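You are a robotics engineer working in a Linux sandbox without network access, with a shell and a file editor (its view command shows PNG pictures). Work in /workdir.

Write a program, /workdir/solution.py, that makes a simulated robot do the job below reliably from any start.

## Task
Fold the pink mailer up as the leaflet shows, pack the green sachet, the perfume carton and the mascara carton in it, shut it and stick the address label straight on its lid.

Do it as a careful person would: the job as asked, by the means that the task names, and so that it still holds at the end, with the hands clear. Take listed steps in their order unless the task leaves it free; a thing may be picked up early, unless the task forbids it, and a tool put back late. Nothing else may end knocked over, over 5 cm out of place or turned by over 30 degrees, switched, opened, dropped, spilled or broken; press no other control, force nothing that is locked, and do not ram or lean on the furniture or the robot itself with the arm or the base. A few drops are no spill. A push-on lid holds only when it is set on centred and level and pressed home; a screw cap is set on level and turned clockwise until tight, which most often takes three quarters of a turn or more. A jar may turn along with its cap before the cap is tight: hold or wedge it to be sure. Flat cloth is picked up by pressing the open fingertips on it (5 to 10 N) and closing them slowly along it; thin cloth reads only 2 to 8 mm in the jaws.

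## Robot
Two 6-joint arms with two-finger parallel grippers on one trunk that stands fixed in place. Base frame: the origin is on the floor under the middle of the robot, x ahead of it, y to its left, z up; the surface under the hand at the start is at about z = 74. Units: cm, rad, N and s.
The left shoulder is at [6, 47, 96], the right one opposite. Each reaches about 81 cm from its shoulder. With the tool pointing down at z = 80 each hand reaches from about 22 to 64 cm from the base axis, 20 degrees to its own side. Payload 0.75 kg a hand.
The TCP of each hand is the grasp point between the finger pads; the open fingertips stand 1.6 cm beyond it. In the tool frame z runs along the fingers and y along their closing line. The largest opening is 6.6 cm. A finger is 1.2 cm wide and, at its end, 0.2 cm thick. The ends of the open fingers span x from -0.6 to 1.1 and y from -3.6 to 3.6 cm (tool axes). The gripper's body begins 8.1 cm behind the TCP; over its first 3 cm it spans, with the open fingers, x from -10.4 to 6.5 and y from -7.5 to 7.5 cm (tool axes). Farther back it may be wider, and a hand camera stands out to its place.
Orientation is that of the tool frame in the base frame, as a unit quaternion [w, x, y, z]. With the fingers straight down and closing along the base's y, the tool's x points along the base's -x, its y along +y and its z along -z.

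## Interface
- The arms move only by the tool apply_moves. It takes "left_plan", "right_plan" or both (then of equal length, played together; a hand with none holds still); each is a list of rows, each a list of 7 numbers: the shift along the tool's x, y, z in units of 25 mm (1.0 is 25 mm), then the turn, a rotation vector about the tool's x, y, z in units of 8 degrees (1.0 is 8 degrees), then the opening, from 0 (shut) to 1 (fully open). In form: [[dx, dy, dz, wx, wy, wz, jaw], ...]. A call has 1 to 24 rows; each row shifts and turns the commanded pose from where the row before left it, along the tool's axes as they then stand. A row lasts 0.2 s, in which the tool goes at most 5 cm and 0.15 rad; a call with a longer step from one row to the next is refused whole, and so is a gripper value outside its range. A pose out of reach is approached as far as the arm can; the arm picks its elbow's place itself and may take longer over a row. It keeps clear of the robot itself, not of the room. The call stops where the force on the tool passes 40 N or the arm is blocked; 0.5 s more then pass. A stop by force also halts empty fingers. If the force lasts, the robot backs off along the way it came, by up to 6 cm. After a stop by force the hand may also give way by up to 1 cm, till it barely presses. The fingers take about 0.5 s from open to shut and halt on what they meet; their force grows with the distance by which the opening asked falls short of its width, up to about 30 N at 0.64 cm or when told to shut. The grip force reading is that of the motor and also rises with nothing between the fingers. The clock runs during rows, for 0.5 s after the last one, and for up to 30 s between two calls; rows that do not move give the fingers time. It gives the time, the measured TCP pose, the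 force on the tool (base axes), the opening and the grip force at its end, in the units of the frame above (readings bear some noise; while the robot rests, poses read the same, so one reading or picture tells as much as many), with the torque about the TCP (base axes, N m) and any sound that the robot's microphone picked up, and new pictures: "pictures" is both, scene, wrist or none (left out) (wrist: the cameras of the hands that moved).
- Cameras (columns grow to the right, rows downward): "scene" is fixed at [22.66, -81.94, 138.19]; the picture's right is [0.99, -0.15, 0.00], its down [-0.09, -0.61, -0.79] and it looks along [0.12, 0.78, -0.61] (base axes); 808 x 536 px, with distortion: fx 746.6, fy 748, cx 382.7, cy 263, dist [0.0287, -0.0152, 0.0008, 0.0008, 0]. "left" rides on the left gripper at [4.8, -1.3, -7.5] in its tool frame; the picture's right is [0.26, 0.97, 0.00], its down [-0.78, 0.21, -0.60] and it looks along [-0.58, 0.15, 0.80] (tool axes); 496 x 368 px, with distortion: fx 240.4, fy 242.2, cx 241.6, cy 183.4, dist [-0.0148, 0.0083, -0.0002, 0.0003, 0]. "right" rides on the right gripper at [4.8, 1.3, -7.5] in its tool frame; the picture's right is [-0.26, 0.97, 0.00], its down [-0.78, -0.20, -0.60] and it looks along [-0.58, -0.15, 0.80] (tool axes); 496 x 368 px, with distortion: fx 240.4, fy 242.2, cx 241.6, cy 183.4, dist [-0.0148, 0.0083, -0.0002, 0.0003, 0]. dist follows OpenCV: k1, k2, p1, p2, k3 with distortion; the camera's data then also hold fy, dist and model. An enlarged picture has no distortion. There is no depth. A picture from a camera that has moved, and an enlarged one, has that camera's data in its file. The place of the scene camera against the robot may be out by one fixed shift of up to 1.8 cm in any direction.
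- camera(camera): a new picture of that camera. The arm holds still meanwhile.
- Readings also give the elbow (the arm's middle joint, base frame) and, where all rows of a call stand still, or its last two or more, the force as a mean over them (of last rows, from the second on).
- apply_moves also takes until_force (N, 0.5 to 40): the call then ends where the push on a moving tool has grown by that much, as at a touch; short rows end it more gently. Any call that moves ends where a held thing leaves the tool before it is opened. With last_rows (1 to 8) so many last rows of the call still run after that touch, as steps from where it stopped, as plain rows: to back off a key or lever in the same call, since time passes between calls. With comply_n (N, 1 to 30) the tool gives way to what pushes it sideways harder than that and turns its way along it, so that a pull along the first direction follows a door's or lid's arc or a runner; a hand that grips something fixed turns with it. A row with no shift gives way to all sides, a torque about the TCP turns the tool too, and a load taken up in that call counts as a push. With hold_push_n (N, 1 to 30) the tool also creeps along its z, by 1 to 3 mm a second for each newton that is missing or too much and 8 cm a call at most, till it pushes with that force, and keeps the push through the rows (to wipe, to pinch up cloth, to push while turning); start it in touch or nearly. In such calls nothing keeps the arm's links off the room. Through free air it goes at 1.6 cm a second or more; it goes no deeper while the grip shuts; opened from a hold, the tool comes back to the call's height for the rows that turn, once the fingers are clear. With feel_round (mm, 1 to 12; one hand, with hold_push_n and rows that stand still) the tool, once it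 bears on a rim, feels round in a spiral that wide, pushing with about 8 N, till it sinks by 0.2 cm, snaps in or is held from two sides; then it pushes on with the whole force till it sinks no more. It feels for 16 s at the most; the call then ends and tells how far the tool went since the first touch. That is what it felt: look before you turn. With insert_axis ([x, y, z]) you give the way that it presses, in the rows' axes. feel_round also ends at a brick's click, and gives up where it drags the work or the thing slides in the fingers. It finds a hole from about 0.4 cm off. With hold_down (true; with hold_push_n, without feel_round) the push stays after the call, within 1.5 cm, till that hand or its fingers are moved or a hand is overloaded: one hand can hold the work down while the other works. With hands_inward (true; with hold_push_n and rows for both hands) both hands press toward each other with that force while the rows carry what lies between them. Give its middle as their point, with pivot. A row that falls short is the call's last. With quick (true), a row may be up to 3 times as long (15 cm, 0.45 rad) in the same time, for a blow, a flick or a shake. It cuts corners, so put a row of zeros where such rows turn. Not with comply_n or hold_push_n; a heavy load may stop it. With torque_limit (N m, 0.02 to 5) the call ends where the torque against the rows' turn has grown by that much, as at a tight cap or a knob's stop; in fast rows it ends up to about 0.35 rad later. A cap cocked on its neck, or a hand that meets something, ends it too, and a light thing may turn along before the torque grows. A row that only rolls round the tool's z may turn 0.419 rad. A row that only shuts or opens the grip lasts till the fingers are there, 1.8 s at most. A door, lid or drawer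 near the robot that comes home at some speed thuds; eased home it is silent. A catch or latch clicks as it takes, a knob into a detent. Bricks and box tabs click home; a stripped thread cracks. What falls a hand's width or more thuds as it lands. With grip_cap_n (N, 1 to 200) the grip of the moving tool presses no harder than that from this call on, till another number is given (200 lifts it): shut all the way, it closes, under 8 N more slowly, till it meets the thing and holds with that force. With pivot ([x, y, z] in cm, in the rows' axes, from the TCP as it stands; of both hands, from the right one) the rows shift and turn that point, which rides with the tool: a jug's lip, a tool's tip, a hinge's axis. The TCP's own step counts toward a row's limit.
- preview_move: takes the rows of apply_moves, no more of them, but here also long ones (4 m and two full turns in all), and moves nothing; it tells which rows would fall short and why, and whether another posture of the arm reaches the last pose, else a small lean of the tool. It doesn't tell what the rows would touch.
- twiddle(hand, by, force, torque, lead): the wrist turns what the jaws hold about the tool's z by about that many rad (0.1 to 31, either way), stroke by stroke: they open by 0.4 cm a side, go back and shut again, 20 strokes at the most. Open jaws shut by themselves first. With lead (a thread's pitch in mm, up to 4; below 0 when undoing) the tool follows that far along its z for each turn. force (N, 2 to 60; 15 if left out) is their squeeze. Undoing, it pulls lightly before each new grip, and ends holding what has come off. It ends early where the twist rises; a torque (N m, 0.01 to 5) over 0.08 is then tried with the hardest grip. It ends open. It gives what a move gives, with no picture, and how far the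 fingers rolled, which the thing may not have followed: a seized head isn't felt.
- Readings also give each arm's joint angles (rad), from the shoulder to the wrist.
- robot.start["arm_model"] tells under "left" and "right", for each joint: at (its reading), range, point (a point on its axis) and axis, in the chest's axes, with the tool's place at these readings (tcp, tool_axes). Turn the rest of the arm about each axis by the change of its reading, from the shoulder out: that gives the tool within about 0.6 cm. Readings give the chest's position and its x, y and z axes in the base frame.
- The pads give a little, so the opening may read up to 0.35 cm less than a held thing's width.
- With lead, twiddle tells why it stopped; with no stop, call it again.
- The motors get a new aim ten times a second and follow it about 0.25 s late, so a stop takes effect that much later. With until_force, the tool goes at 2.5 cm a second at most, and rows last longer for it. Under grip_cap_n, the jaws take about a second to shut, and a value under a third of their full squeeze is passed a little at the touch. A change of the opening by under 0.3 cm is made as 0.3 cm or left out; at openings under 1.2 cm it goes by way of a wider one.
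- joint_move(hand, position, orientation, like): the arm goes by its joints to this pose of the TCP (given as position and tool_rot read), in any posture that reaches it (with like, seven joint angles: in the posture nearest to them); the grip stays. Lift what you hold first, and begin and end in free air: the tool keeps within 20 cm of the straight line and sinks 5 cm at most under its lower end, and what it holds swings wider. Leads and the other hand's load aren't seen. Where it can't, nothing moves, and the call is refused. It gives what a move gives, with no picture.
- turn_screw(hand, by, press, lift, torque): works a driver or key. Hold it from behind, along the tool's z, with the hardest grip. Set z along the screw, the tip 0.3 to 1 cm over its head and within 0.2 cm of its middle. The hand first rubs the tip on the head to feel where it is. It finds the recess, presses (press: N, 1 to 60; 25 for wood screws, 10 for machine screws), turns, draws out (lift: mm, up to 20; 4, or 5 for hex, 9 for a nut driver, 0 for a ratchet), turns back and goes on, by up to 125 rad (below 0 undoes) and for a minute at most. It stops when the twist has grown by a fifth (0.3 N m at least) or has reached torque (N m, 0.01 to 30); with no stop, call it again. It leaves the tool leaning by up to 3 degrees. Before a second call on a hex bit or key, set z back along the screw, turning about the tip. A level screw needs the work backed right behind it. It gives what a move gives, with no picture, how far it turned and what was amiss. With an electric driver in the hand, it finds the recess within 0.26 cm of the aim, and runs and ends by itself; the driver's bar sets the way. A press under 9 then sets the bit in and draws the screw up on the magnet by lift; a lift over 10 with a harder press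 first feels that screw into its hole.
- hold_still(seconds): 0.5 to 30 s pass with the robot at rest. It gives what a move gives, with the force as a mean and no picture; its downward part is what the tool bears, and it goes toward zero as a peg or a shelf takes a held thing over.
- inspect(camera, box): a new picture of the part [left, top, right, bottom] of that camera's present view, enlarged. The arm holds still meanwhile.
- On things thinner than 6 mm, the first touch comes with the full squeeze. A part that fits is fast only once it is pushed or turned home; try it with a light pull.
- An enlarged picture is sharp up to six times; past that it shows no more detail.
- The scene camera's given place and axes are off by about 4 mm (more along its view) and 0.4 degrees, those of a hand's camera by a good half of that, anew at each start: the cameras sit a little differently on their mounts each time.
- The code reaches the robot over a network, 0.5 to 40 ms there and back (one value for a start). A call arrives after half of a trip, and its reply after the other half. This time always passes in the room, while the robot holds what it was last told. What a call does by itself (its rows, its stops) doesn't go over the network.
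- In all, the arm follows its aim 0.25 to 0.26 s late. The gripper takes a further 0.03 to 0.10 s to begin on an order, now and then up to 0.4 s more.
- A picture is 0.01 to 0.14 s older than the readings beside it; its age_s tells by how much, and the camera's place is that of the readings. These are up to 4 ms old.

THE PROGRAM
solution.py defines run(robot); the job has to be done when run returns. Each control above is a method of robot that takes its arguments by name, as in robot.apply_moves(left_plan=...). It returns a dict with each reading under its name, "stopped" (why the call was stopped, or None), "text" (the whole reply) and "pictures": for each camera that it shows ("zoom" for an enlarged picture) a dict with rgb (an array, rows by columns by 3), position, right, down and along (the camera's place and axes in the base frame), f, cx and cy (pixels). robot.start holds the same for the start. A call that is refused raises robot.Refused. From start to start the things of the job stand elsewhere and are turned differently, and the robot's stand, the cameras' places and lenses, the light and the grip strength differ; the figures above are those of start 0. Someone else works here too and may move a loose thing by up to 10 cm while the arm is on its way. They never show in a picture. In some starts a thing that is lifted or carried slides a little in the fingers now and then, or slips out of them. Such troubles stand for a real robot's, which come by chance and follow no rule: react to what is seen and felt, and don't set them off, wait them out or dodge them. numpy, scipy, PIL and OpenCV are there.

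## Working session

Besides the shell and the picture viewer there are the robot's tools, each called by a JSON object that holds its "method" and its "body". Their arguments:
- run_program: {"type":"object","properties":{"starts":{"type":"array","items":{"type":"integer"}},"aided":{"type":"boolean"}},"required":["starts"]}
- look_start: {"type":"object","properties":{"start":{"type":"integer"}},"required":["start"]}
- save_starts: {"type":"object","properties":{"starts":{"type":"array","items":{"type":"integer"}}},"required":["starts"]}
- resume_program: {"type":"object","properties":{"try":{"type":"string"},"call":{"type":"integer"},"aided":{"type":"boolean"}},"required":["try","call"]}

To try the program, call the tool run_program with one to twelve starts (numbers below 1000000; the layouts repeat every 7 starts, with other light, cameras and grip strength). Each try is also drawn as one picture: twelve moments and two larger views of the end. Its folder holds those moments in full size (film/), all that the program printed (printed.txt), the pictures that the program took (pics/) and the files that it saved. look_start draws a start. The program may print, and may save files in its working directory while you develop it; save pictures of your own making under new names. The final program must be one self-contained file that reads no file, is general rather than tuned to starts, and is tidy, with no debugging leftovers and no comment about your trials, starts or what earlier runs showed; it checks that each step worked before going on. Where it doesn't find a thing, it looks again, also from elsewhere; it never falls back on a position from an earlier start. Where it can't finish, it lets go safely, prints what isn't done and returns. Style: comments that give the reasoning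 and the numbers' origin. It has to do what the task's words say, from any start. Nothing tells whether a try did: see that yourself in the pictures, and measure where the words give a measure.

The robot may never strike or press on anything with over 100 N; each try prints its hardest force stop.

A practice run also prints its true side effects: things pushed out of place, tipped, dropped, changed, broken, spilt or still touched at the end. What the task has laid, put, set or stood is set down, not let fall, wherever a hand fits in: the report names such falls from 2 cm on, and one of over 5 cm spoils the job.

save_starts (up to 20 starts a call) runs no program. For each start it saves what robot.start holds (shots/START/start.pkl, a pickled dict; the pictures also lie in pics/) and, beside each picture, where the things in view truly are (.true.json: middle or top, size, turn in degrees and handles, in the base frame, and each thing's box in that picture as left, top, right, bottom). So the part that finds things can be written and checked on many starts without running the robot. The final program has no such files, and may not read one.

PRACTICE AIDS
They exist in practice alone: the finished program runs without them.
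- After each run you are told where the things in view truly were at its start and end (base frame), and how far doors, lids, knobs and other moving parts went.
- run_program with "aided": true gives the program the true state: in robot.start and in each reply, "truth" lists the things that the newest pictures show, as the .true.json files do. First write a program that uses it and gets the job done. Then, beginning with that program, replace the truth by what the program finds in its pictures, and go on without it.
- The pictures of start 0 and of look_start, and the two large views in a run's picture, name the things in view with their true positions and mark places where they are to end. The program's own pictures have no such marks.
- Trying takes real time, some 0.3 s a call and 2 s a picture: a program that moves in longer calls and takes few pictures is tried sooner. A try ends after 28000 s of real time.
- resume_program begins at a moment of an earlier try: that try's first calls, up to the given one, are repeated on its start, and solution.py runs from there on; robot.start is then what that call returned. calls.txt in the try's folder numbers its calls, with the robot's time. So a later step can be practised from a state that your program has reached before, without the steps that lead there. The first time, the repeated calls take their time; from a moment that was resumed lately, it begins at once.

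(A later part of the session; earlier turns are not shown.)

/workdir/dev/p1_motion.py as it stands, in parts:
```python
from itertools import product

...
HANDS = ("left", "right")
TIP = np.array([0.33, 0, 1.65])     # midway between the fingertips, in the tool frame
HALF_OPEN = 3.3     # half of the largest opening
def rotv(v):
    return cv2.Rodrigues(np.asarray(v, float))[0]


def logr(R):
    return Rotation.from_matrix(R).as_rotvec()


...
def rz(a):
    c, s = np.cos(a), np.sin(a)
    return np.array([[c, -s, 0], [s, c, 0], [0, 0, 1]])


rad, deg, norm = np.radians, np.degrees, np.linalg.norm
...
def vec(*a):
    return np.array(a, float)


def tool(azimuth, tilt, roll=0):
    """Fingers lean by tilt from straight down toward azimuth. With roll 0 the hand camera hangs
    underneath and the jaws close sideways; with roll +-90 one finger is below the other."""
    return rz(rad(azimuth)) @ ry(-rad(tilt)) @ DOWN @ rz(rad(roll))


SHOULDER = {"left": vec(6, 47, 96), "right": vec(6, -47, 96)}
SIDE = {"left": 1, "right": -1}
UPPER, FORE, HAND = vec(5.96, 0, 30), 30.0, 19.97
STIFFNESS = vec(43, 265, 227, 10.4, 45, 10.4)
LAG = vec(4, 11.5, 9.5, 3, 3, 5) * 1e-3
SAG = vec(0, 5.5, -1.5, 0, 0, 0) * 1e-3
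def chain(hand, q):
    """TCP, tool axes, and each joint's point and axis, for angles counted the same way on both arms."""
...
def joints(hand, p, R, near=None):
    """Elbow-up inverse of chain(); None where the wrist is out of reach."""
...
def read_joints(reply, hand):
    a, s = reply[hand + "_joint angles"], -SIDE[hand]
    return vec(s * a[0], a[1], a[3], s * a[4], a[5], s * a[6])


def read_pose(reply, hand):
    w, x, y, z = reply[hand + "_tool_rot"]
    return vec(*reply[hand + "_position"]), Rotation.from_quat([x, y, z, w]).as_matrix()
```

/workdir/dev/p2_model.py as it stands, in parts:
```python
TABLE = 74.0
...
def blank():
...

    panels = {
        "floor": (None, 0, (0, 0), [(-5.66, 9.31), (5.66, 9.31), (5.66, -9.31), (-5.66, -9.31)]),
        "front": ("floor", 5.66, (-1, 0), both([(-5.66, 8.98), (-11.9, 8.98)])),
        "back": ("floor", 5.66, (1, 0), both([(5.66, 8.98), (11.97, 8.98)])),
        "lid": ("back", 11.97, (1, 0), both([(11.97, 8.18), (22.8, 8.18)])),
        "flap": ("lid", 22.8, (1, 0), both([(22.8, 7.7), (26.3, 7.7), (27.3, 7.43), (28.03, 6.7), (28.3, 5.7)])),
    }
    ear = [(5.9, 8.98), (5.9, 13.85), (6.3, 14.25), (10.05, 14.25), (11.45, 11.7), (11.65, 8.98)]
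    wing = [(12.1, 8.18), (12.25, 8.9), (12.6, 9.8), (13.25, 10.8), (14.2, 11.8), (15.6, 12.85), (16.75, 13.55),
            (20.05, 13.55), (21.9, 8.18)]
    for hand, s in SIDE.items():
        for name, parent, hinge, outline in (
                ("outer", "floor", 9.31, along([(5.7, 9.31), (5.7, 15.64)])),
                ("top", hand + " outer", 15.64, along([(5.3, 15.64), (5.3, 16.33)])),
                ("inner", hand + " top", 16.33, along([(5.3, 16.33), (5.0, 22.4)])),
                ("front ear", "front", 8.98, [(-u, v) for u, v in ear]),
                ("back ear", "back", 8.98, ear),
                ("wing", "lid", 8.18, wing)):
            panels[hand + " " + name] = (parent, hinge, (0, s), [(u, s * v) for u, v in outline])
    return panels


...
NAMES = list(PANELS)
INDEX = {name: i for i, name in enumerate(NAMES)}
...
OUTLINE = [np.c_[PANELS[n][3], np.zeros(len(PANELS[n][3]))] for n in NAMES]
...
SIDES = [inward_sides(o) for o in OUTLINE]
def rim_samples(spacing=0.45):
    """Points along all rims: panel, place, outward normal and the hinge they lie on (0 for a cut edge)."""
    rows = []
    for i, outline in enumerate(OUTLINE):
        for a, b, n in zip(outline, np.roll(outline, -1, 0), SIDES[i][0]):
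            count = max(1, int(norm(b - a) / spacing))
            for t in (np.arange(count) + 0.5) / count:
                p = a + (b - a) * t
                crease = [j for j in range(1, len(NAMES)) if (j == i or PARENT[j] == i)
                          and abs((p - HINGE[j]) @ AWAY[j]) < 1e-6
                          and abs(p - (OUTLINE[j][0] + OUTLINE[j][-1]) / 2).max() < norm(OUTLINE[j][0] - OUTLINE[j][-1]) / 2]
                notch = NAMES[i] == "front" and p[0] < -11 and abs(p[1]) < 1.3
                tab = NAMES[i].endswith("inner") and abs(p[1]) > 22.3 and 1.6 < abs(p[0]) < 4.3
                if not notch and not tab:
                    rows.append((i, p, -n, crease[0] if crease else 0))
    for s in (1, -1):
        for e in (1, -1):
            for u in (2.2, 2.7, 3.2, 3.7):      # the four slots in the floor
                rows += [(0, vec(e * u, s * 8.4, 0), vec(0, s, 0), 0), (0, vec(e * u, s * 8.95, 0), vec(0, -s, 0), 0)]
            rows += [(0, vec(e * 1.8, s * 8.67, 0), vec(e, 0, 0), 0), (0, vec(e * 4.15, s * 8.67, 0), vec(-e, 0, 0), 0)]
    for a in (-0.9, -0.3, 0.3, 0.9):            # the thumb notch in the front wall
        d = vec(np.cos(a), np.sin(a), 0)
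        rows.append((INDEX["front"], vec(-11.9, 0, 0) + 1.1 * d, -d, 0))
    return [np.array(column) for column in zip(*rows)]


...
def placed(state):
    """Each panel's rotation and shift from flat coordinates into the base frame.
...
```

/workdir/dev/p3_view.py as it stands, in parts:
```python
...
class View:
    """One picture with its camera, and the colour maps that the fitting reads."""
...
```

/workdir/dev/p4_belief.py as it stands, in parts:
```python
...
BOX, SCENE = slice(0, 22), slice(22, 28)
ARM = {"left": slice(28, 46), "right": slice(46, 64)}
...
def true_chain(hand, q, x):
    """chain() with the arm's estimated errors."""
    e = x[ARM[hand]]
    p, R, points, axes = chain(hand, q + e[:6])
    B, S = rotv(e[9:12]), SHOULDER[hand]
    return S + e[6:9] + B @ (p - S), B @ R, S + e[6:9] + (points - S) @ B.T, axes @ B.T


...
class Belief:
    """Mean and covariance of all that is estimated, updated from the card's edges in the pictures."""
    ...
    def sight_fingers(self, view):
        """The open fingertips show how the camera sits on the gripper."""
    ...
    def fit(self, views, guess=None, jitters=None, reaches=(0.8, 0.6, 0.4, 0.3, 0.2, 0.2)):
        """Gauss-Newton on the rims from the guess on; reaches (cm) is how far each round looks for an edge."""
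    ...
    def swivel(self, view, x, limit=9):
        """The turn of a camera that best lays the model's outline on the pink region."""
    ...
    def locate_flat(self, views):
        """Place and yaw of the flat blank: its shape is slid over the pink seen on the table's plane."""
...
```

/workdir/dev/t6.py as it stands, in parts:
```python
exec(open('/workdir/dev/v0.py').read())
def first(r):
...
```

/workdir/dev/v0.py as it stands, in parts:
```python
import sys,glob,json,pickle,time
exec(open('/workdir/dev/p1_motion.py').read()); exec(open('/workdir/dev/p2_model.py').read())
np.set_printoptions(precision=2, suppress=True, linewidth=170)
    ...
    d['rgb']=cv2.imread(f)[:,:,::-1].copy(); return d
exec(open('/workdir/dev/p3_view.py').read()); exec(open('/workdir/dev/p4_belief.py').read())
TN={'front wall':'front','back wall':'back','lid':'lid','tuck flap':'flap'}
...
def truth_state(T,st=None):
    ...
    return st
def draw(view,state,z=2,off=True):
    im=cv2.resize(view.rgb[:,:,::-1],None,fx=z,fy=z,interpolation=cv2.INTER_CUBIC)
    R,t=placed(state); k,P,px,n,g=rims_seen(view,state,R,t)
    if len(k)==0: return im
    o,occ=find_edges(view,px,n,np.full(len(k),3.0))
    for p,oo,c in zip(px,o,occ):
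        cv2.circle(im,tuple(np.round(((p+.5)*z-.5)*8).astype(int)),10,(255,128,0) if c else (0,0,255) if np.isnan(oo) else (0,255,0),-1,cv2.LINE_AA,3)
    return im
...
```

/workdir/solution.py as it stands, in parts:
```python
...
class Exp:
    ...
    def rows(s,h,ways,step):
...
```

```bash
cd /workdir && python - <<'E'
s=open('/workdir/dev/p2_model.py').read()
s=s.replace("(5.0, 22.4)","(5.0, 22.33)").replace("abs(p[1]) > 22.3","abs(p[1]) > 22.2").replace("(20.05, 13.55), (21.9, 8.18)","(20.15, 13.55), (22.05, 8.18)").replace("(5.9, 13.85), (6.3, 14.25), (10.05, 14.25)","(5.9, 13.75), (6.35, 14.22), (10.05, 14.22)")
open('/workdir/dev/p2_model.py','w').write(s)
E
cat > dev/p5_rig.py <<'E'


class Blocked(Exception):
    """The robot stopped a move before its end."""


# A waypoint in the base frame: the place midway between the fingertips, the tool's axes, the opening,
# the push wanted on the surroundings (N), and the most the tips may travel in a row on the way there.
Way = namedtuple("Way", "tip R jaw push step")


class Rig:
    """Moves the true fingertips along waypoints, through the estimated errors of the arms."""

    def __init__(self, robot):
        self.robot, self.last, self.belief = robot, robot.start, Belief()
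        self.command, self.q, self.lag, self.way, self.rows = {}, {}, {}, {}, {}
        for hand in HANDS:
            self.resync(hand, 1.0)

    def resync(self, hand, jaw):
        """Take the measured pose as the commanded one, as the robot does after a stop."""
        self.command[hand] = read_pose(self.last, hand)
        self.q[hand], self.lag[hand], self.rows[hand] = read_joints(self.last, hand), np.zeros(6), []
        self.way[hand] = Way(*self.pose(hand), jaw, np.zeros(3), 1)

    def pose(self, hand):
        p, R = true_chain(hand, read_joints(self.last, hand), self.belief.x)[:2]
        return p + R @ TIP, R

    def frame(self):
        x, y, yaw = self.belief.x[:3]
        return vec(x, y, TABLE), rz(yaw)

    def at(self, hand, place, lean, jaw, finger=0, push=(0, 0, 0), step=4.0, frame=None):
        """A waypoint in the mailer's frame, mirrored so that one description serves both hands.

        place and push are (toward the lid, toward this hand's side, up from the table). lean is
        (azimuth, tilt, roll) as for tool(), the azimuth counted from the lid's direction toward the
        other hand's side. finger 1 or -1 puts that finger's tip at the place; with roll 90, finger 1
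        is the lower one."""
        origin, B = frame or self.frame()
        s = SIDE[hand]
        R = B @ tool(-s * lean[0], lean[1], -s * lean[2])
        tip = origin + B @ (vec(*place) * (1, s, 1)) - R[:, 1] * s * finger * HALF_OPEN * jaw
        return Way(tip, R, jaw, B @ (vec(*push) * (1, s, 1)), step)

    def motor_angles(self, hand, tip, R, near):
        """The joint readings at which the true fingertips are at this pose."""
        e = self.belief.x[ARM[hand]]
        B, S = rotv(e[9:12]), SHOULDER[hand]
        q = joints(hand, S + (tip - R @ TIP - S - e[6:9]) @ B, B.T @ R, near + e[:6])
        return None if q is None else q - e[:6]

    def add_row(self, hand, tip, R, jaw, push):
        q = self.motor_angles(hand, tip, R, self.q[hand])
        if q is None:
            raise Blocked(f"the {hand} hand cannot reach {tip.round(1)}")
        # Friction leaves each joint behind its command by LAG, and a push bends it by torque / STIFFNESS.
        self.lag[hand] = np.clip(self.lag[hand] + 2 * (q - self.q[hand]), -LAG, LAG)
        self.q[hand] = q
        points, axes = chain(hand, q)[2:]
        goal = chain(hand, q + self.lag[hand] - SAG + np.cross(axes, (tip - points) / 100) @ push / STIFFNESS)[:2]
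        p, A = self.command[hand]
        parts = int(max(norm(goal[0] - p) / 4.9, norm(logr(A.T @ goal[1])) / 0.148)) + 1
        shift, turn = (goal[0] - p) / parts, logr(A.T @ goal[1]) / parts
        for i in range(parts):
            self.rows[hand].append([*map(float, shift @ A @ rotv(turn * i) / 2.5), *map(float, deg(turn) / 8), float(jaw)])
        self.command[hand] = goal

    def plan(self, ways):
        """Queue {hand: waypoints}; the hands set out together, after all that was queued before."""
        for hand, path in ways.items():
            for b in path:
                a = self.way[hand]
                turn = logr(a.R.T @ b.R)
                count = int(max(norm(b.tip - a.tip) / b.step, norm(turn) / 0.135, norm(b.push - a.push) / 8) - 1e-6) + 1
                for t in np.arange(1, count + 1) / count:
                    tip, jaw, push = (u + (v - u) * t for u, v in ((a.tip, b.tip), (a.jaw, b.jaw), (a.push, b.push)))
                    self.add_row(hand, tip, a.R @ rotv(turn * t), np.clip(jaw, 0, 1), push)
                self.way[hand] = b
        self.pause(0)

    def pause(self, rows):
        length = max(map(len, self.rows.values())) + rows
        for hand in HANDS:
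            self.rows[hand] += [[0] * 6 + [float(self.way[hand].jaw)]] * (length - len(self.rows[hand]))

    def call(self, name, **arguments):
        reply = getattr(self.robot, name)(**arguments)
        self.last = {**self.last, "pictures": {}, **reply}
        return reply

    def play(self, pictures=None, chunk=24, **options):
        """Send the queued rows. A picture is up to 0.14 s older than its readings, so a still row precedes it."""
        self.pause(1 if pictures else 0)
        rows, self.rows = self.rows, {hand: [] for hand in HANDS}
        count = len(rows["left"])
        for i in range(0, count, chunk):
            if pictures and i + chunk >= count:
                options["pictures"] = pictures
            reply = self.call("apply_moves", **{hand + "_plan": rows[hand][i:i + chunk] for hand in HANDS}, **options)
            if reply["stopped"]:
                for hand in HANDS:
                    self.resync(hand, rows[hand][i][6])
                raise Blocked(reply["stopped"])

    def views(self):
        return [View(picture, *((name, read_joints(self.last, name)) if name in HANDS else ()))
                for name, picture in self.last["pictures"].items()]
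E
sed -i 's/^from itertools import product/from collections import namedtuple\nfrom itertools import product/' dev/p1_motion.py
python - <<'E'
s=open('/workdir/dev/v0.py').read()
i=s.index("TN={"); j=s.index("def draw(")
open('/workdir/dev/d_truth.py','w').write("\nimport pickle,glob,os,time\nnp.set_printoptions(precision=2, suppress=True, linewidth=170)\n"+s[i:j])
E
cat > dev/d_dev.py <<'E'

SHORT={n:(n[0].upper() if n[0] in 'lr' and ' ' in n else '')+{'front':'F','back':'B','lid':'Lid','flap':'Flap','outer':'o','top':'t','inner':'i','front ear':'fe','back ear':'be','wing':'w','floor':''}[n.split(' ',1)[1] if ' ' in n else n] for n in NAMES}
def fmt(v): return ' '.join(f'{a:.1f}' for a in v)
def angles(st): return ' '.join(f'{SHORT[n]}={deg(st[5+i]):.0f}' for i,n in enumerate(NAMES) if i and abs(deg(st[5+i]))>1.5)
class Dev(Rig):
    """aided harness: truth for the mailer, vision for the arms, resumable"""
    verbose=True
    def __init__(s,robot):
        s.n=0; s.hist=[]; s.true=np.zeros(22); s.shift=np.zeros(3); s.memo={}
        super().__init__(robot)
        if robot.start['clock']>0:
            best=None
            for f in sorted(glob.glob('/workdir/runs/*/hist2.pkl'))[-40:]:
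                for e in pickle.load(open(f,'rb')):
                    d=abs(e[0]-robot.start['clock'])*.1+np.abs(np.array(e[1])-robot.start['left_position']).sum()+np.abs(np.array(e[2])-robot.start['right_position']).sum()
                    if best is None or d<=best[0]: best=(d,e)
            d=pickle.loads(best[1][3]); print('resume',round(best[0],2),best[1][4])
            s.belief.x,s.belief.cov=d.pop('x'),d.pop('cov'); s.way={h:Way(*w) for h,w in d.pop('way').items()}; s.__dict__.update(d)
        s.upd()
    def upd(s):
        if 'truth' in s.last: s.true=truth_state(s.last['truth'],s.true)
    def mark(s,name):
        d=dict(x=s.belief.x,cov=s.belief.cov,way={h:tuple(w) for h,w in s.way.items()},**{k:getattr(s,k) for k in('command','q','lag','true','shift','memo','n')})
        s.hist.append((s.last['clock'],s.last['left_position'],s.last['right_position'],pickle.dumps(d),name)); pickle.dump(s.hist,open('hist2.pkl','wb'))
        print('== mark',name,'call',s.n,'t',s.last['clock'])
    def call(s,name,**k):
        r=super().call(name,**k); s.n+=1; s.upd()
        if r.get('pictures'): pickle.dump({**{k:v for k,v in s.last.items() if k!='arm_model'},'x':s.belief.x.copy(),'cov':s.belief.cov.copy(),'true':s.true.copy(),'shift':s.shift},open(f'pic{s.n:03d}.pkl','wb'))
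        extra=[l for l in r['text'].split('\n') if any(w in l for w in('short','stopped','sound','click','heard'))]
        if extra: print('  !!',extra)
        if s.verbose and name=='apply_moves':
            o,B=s.frame(); line=f"{s.n} {s.last['clock']:.1f}"
            for h in HANDS:
                if np.abs(np.array(k[h+'_plan'])[:,:6]).sum()>0: line+=f" {h[0]} {fmt((s.pose(h)[0]-o)@B*vec(1,SIDE[h],1))} F {' '.join('%.0f'%f for f in s.last[h+'_wrist_force']@B*vec(1,SIDE[h],1))} w{s.last[h+'_grip_width']:.1f};"
            m=[t for t in s.last.get('truth',[]) if t['name']=='pink mailer']
            print(line,angles(s.true),'|',fmt(s.true[:3]*vec(1,1,57.3)),*[f"z{t['centre'][2]} t{t['tilt']}" for t in m if t['tilt'] or t['centre'][2]>74.2])
        return r
    def sync(s):
        s.belief.x[BOX]=s.true; s.belief.x[:3]+=s.shift
    def start(s):
        B=s.belief; V=s.views()
        for v in V:
            if v.hand: B.sight_fingers(v)
        B.x[:3]=B.locate_flat(V)[1]
        B.x,B.cov=B.fit(V,None,[B.swivel(v,B.x,9 if v.hand else 2) for v in V],(1.5,1.2,1,.8,.6,.4,.3,.2,.2))
        for place,lean in (((4,13,16),(90,15,90)),((4,12,14),(90,60,170))):
            s.plan({h:[s.at(h,place,lean,1)] for h in HANDS}); s.play('wrist'); V=s.views()
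            B.x,B.cov=B.fit(V,None,[B.swivel(v,B.x,4) for v in V])
        s.shift=B.x[:3]-s.true[:3]; print('shift',s.shift)
    def ang(s,n): return deg(s.true[5+INDEX[n]])
E
cat > dev/sim.py <<'E'
"""offline check: python dev/sim.py script.py [layout] ; prints reach, singularity and clearances of every play()"""
import sys,json,glob
for f in ('p1_motion','p2_model','p3_view','p4_belief','p5_rig','d_truth','d_dev'): exec(open(f'/workdir/dev/{f}.py').read())
def boxes(jaw):
    B={'rail':((-3.6,-7.5,-10.3),(2.5,7.5,-7.5)),'cube':((2.5,-2.4,-9.2),(6.2,2.4,-6.8)),'brkt':((-11.5,-2.5,-14),(-6.5,2.5,-9.5)),'arm':((-6.5,-1.5,-15),(-3,1.5,-12)),'motor':((-3.3,-3.3,-22),(3.3,3.3,-10))}
    for s in(1,-1):
        for z0,z1,hx,y in((-1.5,-.3,1.15,1.25),(-2.8,-1.5,1.5,1.75),(-4,-2.8,1.9,2.15),(-7.5,-4,2.5,2.5)):
            a,b=sorted((s*(3.3*jaw+.2),s*(3.3*jaw+y))); B[f'fin{s}{z0}']=((.2-hx,a,z0),(.2+hx,b,z1))
    return B
def cloud(lo,hi,d=1.0): return np.array(list(product(*[np.linspace(a,b,max(2,int((b-a)/d)+1)) for a,b in zip(lo,hi)])))
def sdf(P,lo,hi):
    q=np.abs(P-(vec(*lo)+hi)/2)-(vec(*hi)-lo)/2; return (norm(np.maximum(q,0),axis=1)+np.minimum(q.max(1),0)).min()
GRID=[]
for o,(n,off) in zip(OUTLINE,SIDES):
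    g=cloud(o.min(0),o.max(0),.6); g=g[(g@n.T>=off-.02).all(1)]; GRID.append(np.r_[np.unique(g,axis=0),o])
OBS={'stand':cloud((10,-50,80),(17.5,50,83.3),2),'block':cloud((26,-40,76.4),(54,-26.5,76.4),2),'cartons':cloud((29,-39,78.1),(44,-28,78.1),1.5),'sachet':cloud((45,-37,76),(51,-29,82.4),1.5),'feeder':cloud((31,32,74),(54,46,81.5),2),'leaflet':cloud((66,-20,74),(66,20,74),2)}
class Fake:
    class Refused(Exception): pass
    def __init__(s): s.start=pickle.load(open('/workdir/shots/2/start.pkl','rb'))
class Sim(Dev):
    def __init__(s,robot):
        super().__init__(robot); s.track={h:[] for h in HANDS}; s.t=0; s.true[:3]=[float(a) for a in (sys.argv[2].split(',') if len(sys.argv)>2 else (36,2,0))]; s.true[2]=rad(s.true[2]); s.sync()
    def start(s):
        s.plan({h:[s.at(h,(4,12,14),(90,60,170),1)] for h in HANDS}); s.play()
    def mark(s,n): print('==',n,'t %.0f'%s.t)
    def add_row(s,h,tip,R,jaw,push):
        super().add_row(h,tip,R,jaw,push); s.track[h]+=[(tip,R,jaw,s.q[h])]*(len(s.rows[h])-len(s.track[h]))
    def pause(s,n):
        super().pause(n)
        for h in HANDS: w=s.way[h]; s.track[h]+=[(w.tip,w.R,w.jaw,s.q[h])]*(len(s.rows[h])-len(s.track[h]))
    def call(s,*a,**k): return {'stopped':None,'text':''}
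    def play(s,*a,**k):
        n=len(s.rows['left']); s.t+=n*.2+.5*np.ceil(n/24); R,t=placed(s.true); before=getattr(s,'shape',s.true.copy()); s.shape=s.true.copy()
        out={}
        def note(key,d,i):
            if d<out.get(key,(9,))[0]: out[key]=(d,i)
        for i in sorted(set(list(range(0,n,2))+[n-1])) if n else []:
            for h in HANDS:
                tip,A,jaw,q=s.track[h][i]; p=tip-A@TIP; Bx=boxes(jaw); loc=lambda P:(P-p)@A
                note(h[0]+' q5',abs(q[4])*3,i); note(h[0]+' reach',60-norm(p-HAND*A[:,2]-SHOULDER[h])-1,i); note(h[0]+' q46',(3.05-max(abs(q[3]),abs(q[5])))*3,i)
                if i: note(h[0]+' qdot',3-10*abs(q-s.track[h][i-1][3]).max()+1,i)
                o=HANDS[h=='left']; t2,A2,j2,_=s.track[o][i]; other=np.concatenate([cloud(*b,2) for b in boxes(j2).values()])@A2.T+t2-A2@TIP
                for nm,(lo,hi) in Bx.items():
                    nm=nm[:3] if nm[:3]=='fin' else nm
                    note(f'{h[0]} {nm}-table',(cloud(lo,hi,99)@A.T+p)[:,2].min()-74+(.6 if nm=='fin' else 0),i)
                    if h=='left': note(f'l {nm}-other',sdf(loc(other),lo,hi),i)
                    for on,P in OBS.items(): note(f'{h[0]} {nm}-{on}',sdf(loc(P),lo,hi),i)
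                    if i==n-1 or s.whole:
                        for j in range(17):
                            if abs(R[j,2,2])<.999 or t[j,2]>75: note(f'{h[0]} {nm}-{SHORT[NAMES[j]]}',sdf(loc(GRID[j]@R[j].T+t[j]),lo,hi)-.15,i)
        print(f'{sys._getframe(1).f_code.co_name}:{sys._getframe(1).f_lineno} rows {n}',' '.join(f'[{k} {d:.1f}@{i}]' for k,(d,i) in out.items() if d<0.8))
        s.rows={h:[] for h in HANDS}; s.track={h:[] for h in HANDS}
    whole=False
    def expect(s,pose=None,**k):
        for n,a in k.items(): s.true[5+[SHORT[x] for x in NAMES].index(n)]=rad(a)
        if pose is not None: s.true[:3]=pose
Dev.expect=lambda s,*a,**k:None
Dev=Sim; OFFLINE=True
exec(compile(open(sys.argv[1]).read(),'script','exec')); run(Fake())
E
cat > dev/mk.sh <<'E'
#!/bin/bash
# dev build: parts + aided harness + script
cd /workdir/dev; cat p1_motion.py p2_model.py p3_view.py p4_belief.py p5_rig.py d_truth.py d_dev.py > ../solution.py
echo "Dev.expect=lambda s,*a,**k:None; OFFLINE=False" >> ../solution.py; cat "$@" >> ../solution.py
E
chmod +x dev/mk.sh
cat > dev/e1.py <<'E'
def other(h): return HANDS[h=='left']
def press(b,h,place,lean,F=16,jaw=0):
    u,v=place
    return [b.at(h,(u,v,4),lean,jaw),b.at(h,(u,v,.7),lean,jaw,step=2),b.at(h,(u,v,.3),lean,jaw,push=(0,0,-F),step=1)]
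def rise(b,h,dz,step=3):
    w=b.way[h]; return [w._replace(tip=w.tip+(0,0,min(dz,1)),push=np.zeros(3),step=1),w._replace(tip=w.tip+(0,0,dz),push=np.zeros(3),step=step)]
def drag(b,goal,span=7):
    lean=(90,20,90)
    b.plan({h:press(b,h,(2,span),lean,10) for h in HANDS})
    x0=b.belief.x[:3].copy()
    for t in np.linspace(0,1,5)[1:]:
        x=x0+(goal-x0)*t; fr=vec(x[0],x[1],74),rz(x[2]); d=(goal-x0)[:2]
        b.plan({h:[b.at(h,(2,span,.3),lean,0,push=(0,0,-10),step=1.2,frame=fr)] for h in HANDS})
    b.pause(1); b.plan({h:rise(b,h,3) for h in HANDS}); b.expect(goal); b.play(); b.sync()
def run(robot):
    b=Dev(robot); b.start(); b.mark('cal')
    drag(b,vec(35.5,2,0)); b.mark('dragged')
    H=(75,45,75); W=(90,12,90); u=18.4; hv=8.18; L=5.37
    b.plan({'left':press(b,'left',(u,1),H,18),'right':[b.at('right',(10,14,7),W,1,1),b.at('right',(u,hv+L+1,3),W,1,1)]}); b.play('both'); b.sync()
    b.plan({'right':[b.at('right',(u,hv+L+.8,.05),W,1,1,push=(0,0,-2),step=1.5),b.at('right',(u,hv+L-.2,.05),W,1,1,push=(0,-3,-2),step=.5)]}); b.play()
    def arc(a,r,F=0,lean=W,step=.4):
        a=rad(a); return b.at('right',(u,hv+r*np.cos(a),.05+r*np.sin(a)),lean,1,1,push=(0,-F*np.cos(a),-F*np.sin(a)),step=step)
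    for aa in ((4,8,12),(16,20,25),(30,35,40),(45,50,55),(60,65,70)):
        b.plan({'right':[arc(a,L-.25-min(.4,a*.02),3) for a in aa]}); b.play()
    b.plan({'right':[arc(60,L+2,step=1)]}); b.play('both'); b.mark('wing')
E
python dev/sim.py dev/e1.py 37,-1.5,5
```

```text
start:24 rows 14 
== cal t 3
drag:14 rows 24 
== dragged t 9
run:19 rows 10 [r reach 0.4@6]
run:20 rows 4 [r reach -0.2@3]
run:24 rows 3 [r reach -0.5@2]
run:24 rows 4 [r reach -0.8@3]
run:24 rows 6 [r reach -1.2@5]Traceback (most recent call last):
  File "/workdir/dev/sim.py", line 59, in <module>
    exec(compile(open(sys.argv[1]).read(),'script','exec')); run(Fake())
                                                             ~~~^^^^^^^^
  File "script", line 24, in run
    s.plan({h:[s.at(h,(4,12,14),(90,60,170),1)] for h in HANDS}); s.play()
    ~~~~~~^^^^^^^^^^^^^^^^^^^^^^^^^^^^^^^^^^^^^^^^^^^^^^^^^^^^^^
  File "<string>", line 80, in plan
  File "/workdir/dev/sim.py", line 27, in add_row
    super().add_row(h,tip,R,jaw,push); s.track[h]+=[(tip,R,jaw,s.q[h])]*(len(s.rows[h])-len(s.track[h]))
    ~~~~~~~~~~~~~~~^^^^^^^^^^^^^^^^^^
  File "<string>", line 58, in add_row
Blocked: the right hand cannot reach [53.9 -6.  78.4]
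```

```bash
cd /workdir; ls dev runs; wc -l dev/*.py
```

```text
dev:
Bf.pkl
base0.py
cal.pkl
d_dev.py
d_truth.py
e1.py
exp0.py
exp1.py
kin.py
m.png
m1.png
m2.png
mk.sh
mont.py
p1_motion.py
p2_model.py
p3_view.py
p4_belief.py
p5_rig.py
r_cal.py
rect.png
sim.py
t1.py
t2.py
t3.py
t4.py
t5.py
t6.py
t7.py
v0.py

runs:
002_start3
003_start0
004_start3
005_start3
006_start2
007_start4
008_start2
009_start2
010_start2
011_start2
012_start2
013_start2
014_start2
015_start2
016_start2
016_start6
   64 dev/base0.py
   50 dev/d_dev.py
   24 dev/d_truth.py
   25 dev/e1.py
   73 dev/exp0.py
   64 dev/exp1.py
   14 dev/kin.py
   11 dev/mont.py
   98 dev/p1_motion.py
  118 dev/p2_model.py
   96 dev/p3_view.py
  160 dev/p4_belief.py
  110 dev/p5_rig.py
    9 dev/r_cal.py
   59 dev/sim.py
   11 dev/t1.py
   12 dev/t2.py
   36 dev/t3.py
   20 dev/t4.py
   48 dev/t5.py
   17 dev/t6.py
   33 dev/t7.py
   64 dev/v0.py
 1216 total
```

```bash
cd /workdir/dev; cat p1_motion.py p2_model.py
```

```text
from collections import namedtuple
from itertools import product

import numpy as np
import cv2
from scipy.spatial.transform import Rotation

HANDS = ("left", "right")
TIP = np.array([0.33, 0, 1.65])     # midway between the fingertips, in the tool frame
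HALF_OPEN = 3.3     # half of the largest opening


def rotv(v):
    return cv2.Rodrigues(np.asarray(v, float))[0]


def logr(R):
    return Rotation.from_matrix(R).as_rotvec()


def rx(a):
    c, s = np.cos(a), np.sin(a)
    return np.array([[1, 0, 0], [0, c, -s], [0, s, c]])


def ry(a):
    c, s = np.cos(a), np.sin(a)
    return np.array([[c, 0, s], [0, 1, 0], [-s, 0, c]])


def rz(a):
    c, s = np.cos(a), np.sin(a)
    return np.array([[c, -s, 0], [s, c, 0], [0, 0, 1]])


rad, deg, norm = np.radians, np.degrees, np.linalg.norm
DOWN = np.diag([-1.0, 1.0, -1.0])


def vec(*a):
    return np.array(a, float)


def tool(azimuth, tilt, roll=0):
    """Fingers lean by tilt from straight down toward azimuth. With roll 0 the hand camera hangs
    underneath and the jaws close sideways; with roll +-90 one finger is below the other."""
    return rz(rad(azimuth)) @ ry(-rad(tilt)) @ DOWN @ rz(rad(roll))


SHOULDER = {"left": vec(6, 47, 96), "right": vec(6, -47, 96)}
SIDE = {"left": 1, "right": -1}
UPPER, FORE, HAND = vec(5.96, 0, 30), 30.0, 19.97
STIFFNESS = vec(43, 265, 227, 10.4, 45, 10.4)
LAG = vec(4, 11.5, 9.5, 3, 3, 5) * 1e-3
SAG = vec(0, 5.5, -1.5, 0, 0, 0) * 1e-3


def chain(hand, q):
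    """TCP, tool axes, and each joint's point and axis, for angles counted the same way on both arms."""
    R = rz(q[0]); p = SHOULDER[hand]
    points, axes = [p, p], [R[:, 2], R[:, 1]]
    R = R @ ry(q[1]); p = p + R @ UPPER
    points.append(p); axes.append(R[:, 1])
    R = R @ ry(q[2]); p = p + FORE * R[:, 2]
    points += [p, p, p]; axes.append(R[:, 2])
    R = R @ rz(q[3]); axes.append(R[:, 1])
    R = R @ ry(q[4]); axes.append(R[:, 2])
    R = R @ rz(q[5])
    return p + HAND * R[:, 2], R, np.array(points), np.array(axes)


def joints(hand, p, R, near=None):
    """Elbow-up inverse of chain(); None where the wrist is out of reach."""
    w = p - HAND * R[:, 2] - SHOULDER[hand]
    upper, crank = norm(UPPER), np.arctan2(UPPER[0], UPPER[2])
    c = (w @ w - upper ** 2 - FORE ** 2) / (2 * upper * FORE)
    if abs(c) > 0.995:
        return None
    bend, yaw = np.arccos(c), np.arctan2(w[1], w[0])
    lift = np.arctan2(np.hypot(w[0], w[1]), w[2]) - np.arctan2(FORE * np.sin(bend), upper + FORE * np.cos(bend)) - crank
    M = (rz(yaw) @ ry(lift + bend + crank)).T @ R
    a, b, c = np.arctan2(M[1, 2], M[0, 2]), np.arccos(np.clip(M[2, 2], -1, 1)), np.arctan2(M[2, 1], -M[2, 0])
    q = vec(yaw, lift, bend + crank, a, b, c)
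    if near is not None:
        other = q + vec(0, 0, 0, np.pi, -2 * b, np.pi)
        both = [near + (x - near + np.pi) % (2 * np.pi) - np.pi for x in (q, other)]
        q = min(both, key=lambda x: norm(x - near))
    return q


def read_joints(reply, hand):
    a, s = reply[hand + "_joint angles"], -SIDE[hand]
    return vec(s * a[0], a[1], a[3], s * a[4], a[5], s * a[6])


def read_pose(reply, hand):
    w, x, y, z = reply[hand + "_tool_rot"]
    return vec(*reply[hand + "_position"]), Rotation.from_quat([x, y, z, w]).as_matrix()


TABLE = 74.0
HALF = 0.15         # half of the card's thickness


def blank():
    """The die-cut as {name: (parent, hinge place, direction away from the hinge, outline)}.

    Flat coordinates in cm: u runs toward the lid, v to the left, from the middle of the floor.
    Every outline starts and ends on its own hinge."""
    def both(half):
        return half + [(u, -v) for u, v in half[::-1]]

    def along(half):
        return half + [(-u, v) for u, v in half[::-1]]

    panels = {
        "floor": (None, 0, (0, 0), [(-5.66, 9.31), (5.66, 9.31), (5.66, -9.31), (-5.66, -9.31)]),
        "front": ("floor", 5.66, (-1, 0), both([(-5.66, 8.98), (-11.9, 8.98)])),
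        "back": ("floor", 5.66, (1, 0), both([(5.66, 8.98), (11.97, 8.98)])),
        "lid": ("back", 11.97, (1, 0), both([(11.97, 8.18), (22.8, 8.18)])),
        "flap": ("lid", 22.8, (1, 0), both([(22.8, 7.7), (26.3, 7.7), (27.3, 7.43), (28.03, 6.7), (28.3, 5.7)])),
    }
    ear = [(5.9, 8.98), (5.9, 13.75), (6.35, 14.22), (10.05, 14.22), (11.45, 11.7), (11.65, 8.98)]
    wing = [(12.1, 8.18), (12.25, 8.9), (12.6, 9.8), (13.25, 10.8), (14.2, 11.8), (15.6, 12.85), (16.75, 13.55),
            (20.15, 13.55), (22.05, 8.18)]
    for hand, s in SIDE.items():
        for name, parent, hinge, outline in (
                ("outer", "floor", 9.31, along([(5.7, 9.31), (5.7, 15.64)])),
                ("top", hand + " outer", 15.64, along([(5.3, 15.64), (5.3, 16.33)])),
                ("inner", hand + " top", 16.33, along([(5.3, 16.33), (5.0, 22.33)])),
                ("front ear", "front", 8.98, [(-u, v) for u, v in ear]),
                ("back ear", "back", 8.98, ear),
                ("wing", "lid", 8.18, wing)):
            panels[hand + " " + name] = (parent, hinge, (0, s), [(u, s * v) for u, v in outline])
    return panels


PANELS = blank()
NAMES = list(PANELS)
INDEX = {name: i for i, name in enumerate(NAMES)}
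PARENT = [INDEX.get(PANELS[n][0]) for n in NAMES]
OUTLINE = [np.c_[PANELS[n][3], np.zeros(len(PANELS[n][3]))] for n in NAMES]
AWAY = np.array([(*PANELS[n][2], 0) for n in NAMES], float)
HINGE = AWAY * np.array([PANELS[n][1] for n in NAMES])[:, None]
UP = vec(0, 0, 1)
AXIS = np.cross(AWAY, UP)
CARRIES = np.eye(len(NAMES), dtype=bool)        # CARRIES[a, b]: turning hinge a moves panel b
for _i in range(1, len(NAMES)):
    CARRIES[:, _i] |= CARRIES[:, PARENT[_i]]


def inward_sides(outline):
    """Unit normals and offsets of an outline's sides: a point p is inside where normals @ p > offsets."""
    d = np.roll(outline, -1, 0) - outline
    n = np.cross(UP, d) / norm(d, axis=1)[:, None]
    n *= np.sign(n[0] @ (outline.mean(0) - outline[0]))
    return n, (n * outline).sum(1)


SIDES = [inward_sides(o) for o in OUTLINE]


def rim_samples(spacing=0.45):
    """Points along all rims: panel, place, outward normal and the hinge they lie on (0 for a cut edge)."""
    rows = []
    for i, outline in enumerate(OUTLINE):
        for a, b, n in zip(outline, np.roll(outline, -1, 0), SIDES[i][0]):
            count = max(1, int(norm(b - a) / spacing))
            for t in (np.arange(count) + 0.5) / count:
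                p = a + (b - a) * t
                crease = [j for j in range(1, len(NAMES)) if (j == i or PARENT[j] == i)
                          and abs((p - HINGE[j]) @ AWAY[j]) < 1e-6
                          and abs(p - (OUTLINE[j][0] + OUTLINE[j][-1]) / 2).max() < norm(OUTLINE[j][0] - OUTLINE[j][-1]) / 2]
                notch = NAMES[i] == "front" and p[0] < -11 and abs(p[1]) < 1.3
                tab = NAMES[i].endswith("inner") and abs(p[1]) > 22.2 and 1.6 < abs(p[0]) < 4.3
                if not notch and not tab:
                    rows.append((i, p, -n, crease[0] if crease else 0))
    for s in (1, -1):
        for e in (1, -1):
            for u in (2.2, 2.7, 3.2, 3.7):      # the four slots in the floor
                rows += [(0, vec(e * u, s * 8.4, 0), vec(0, s, 0), 0), (0, vec(e * u, s * 8.95, 0), vec(0, -s, 0), 0)]
            rows += [(0, vec(e * 1.8, s * 8.67, 0), vec(e, 0, 0), 0), (0, vec(e * 4.15, s * 8.67, 0), vec(-e, 0, 0), 0)]
    for a in (-0.9, -0.3, 0.3, 0.9):            # the thumb notch in the front wall
        d = vec(np.cos(a), np.sin(a), 0)
        rows.append((INDEX["front"], vec(-11.9, 0, 0) + 1.1 * d, -d, 0))
    return [np.array(column) for column in zip(*rows)]


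RIM_PANEL, RIM_POINT, RIM_OUT, RIM_CREASE = rim_samples()


def placed(state):
    """Each panel's rotation and shift from flat coordinates into the base frame.

    state holds the floor's x, y, yaw, lift, two tilts, and then the sixteen fold angles (rad)."""
    R, t = np.empty((len(NAMES), 3, 3)), np.empty((len(NAMES), 3))
    R[0] = rotv((state[4], state[5], 0)) @ rz(state[2])
    t[0] = state[0], state[1], TABLE + HALF + state[3]
    for i in range(1, len(NAMES)):
        p = PARENT[i]
        R[i] = R[p] @ rotv(AXIS[i] * state[5 + i])
        t[i] = t[p] + (R[p] - R[i]) @ HINGE[i]
    return R, t


def hidden(R, t, eye, points, own):
    """Which points another panel hides from the eye."""
    blocked = np.zeros(len(points), bool)
    for i, (n, offset) in enumerate(SIDES):
        e, p = (eye - t[i]) @ R[i], (points - t[i]) @ R[i]
        side = np.sign(e[2])
        behind = np.nonzero((p[:, 2] * side < HALF - 0.04) & (own != i))[0]
        p = p[behind]
        hit = p + (e - p) * ((side * HALF - p[:, 2]) / (e[2] - p[:, 2] + 1e-9))[:, None]
        blocked[behind[(hit @ n.T > offset + 0.01).all(1)]] = True
    return blocked
```

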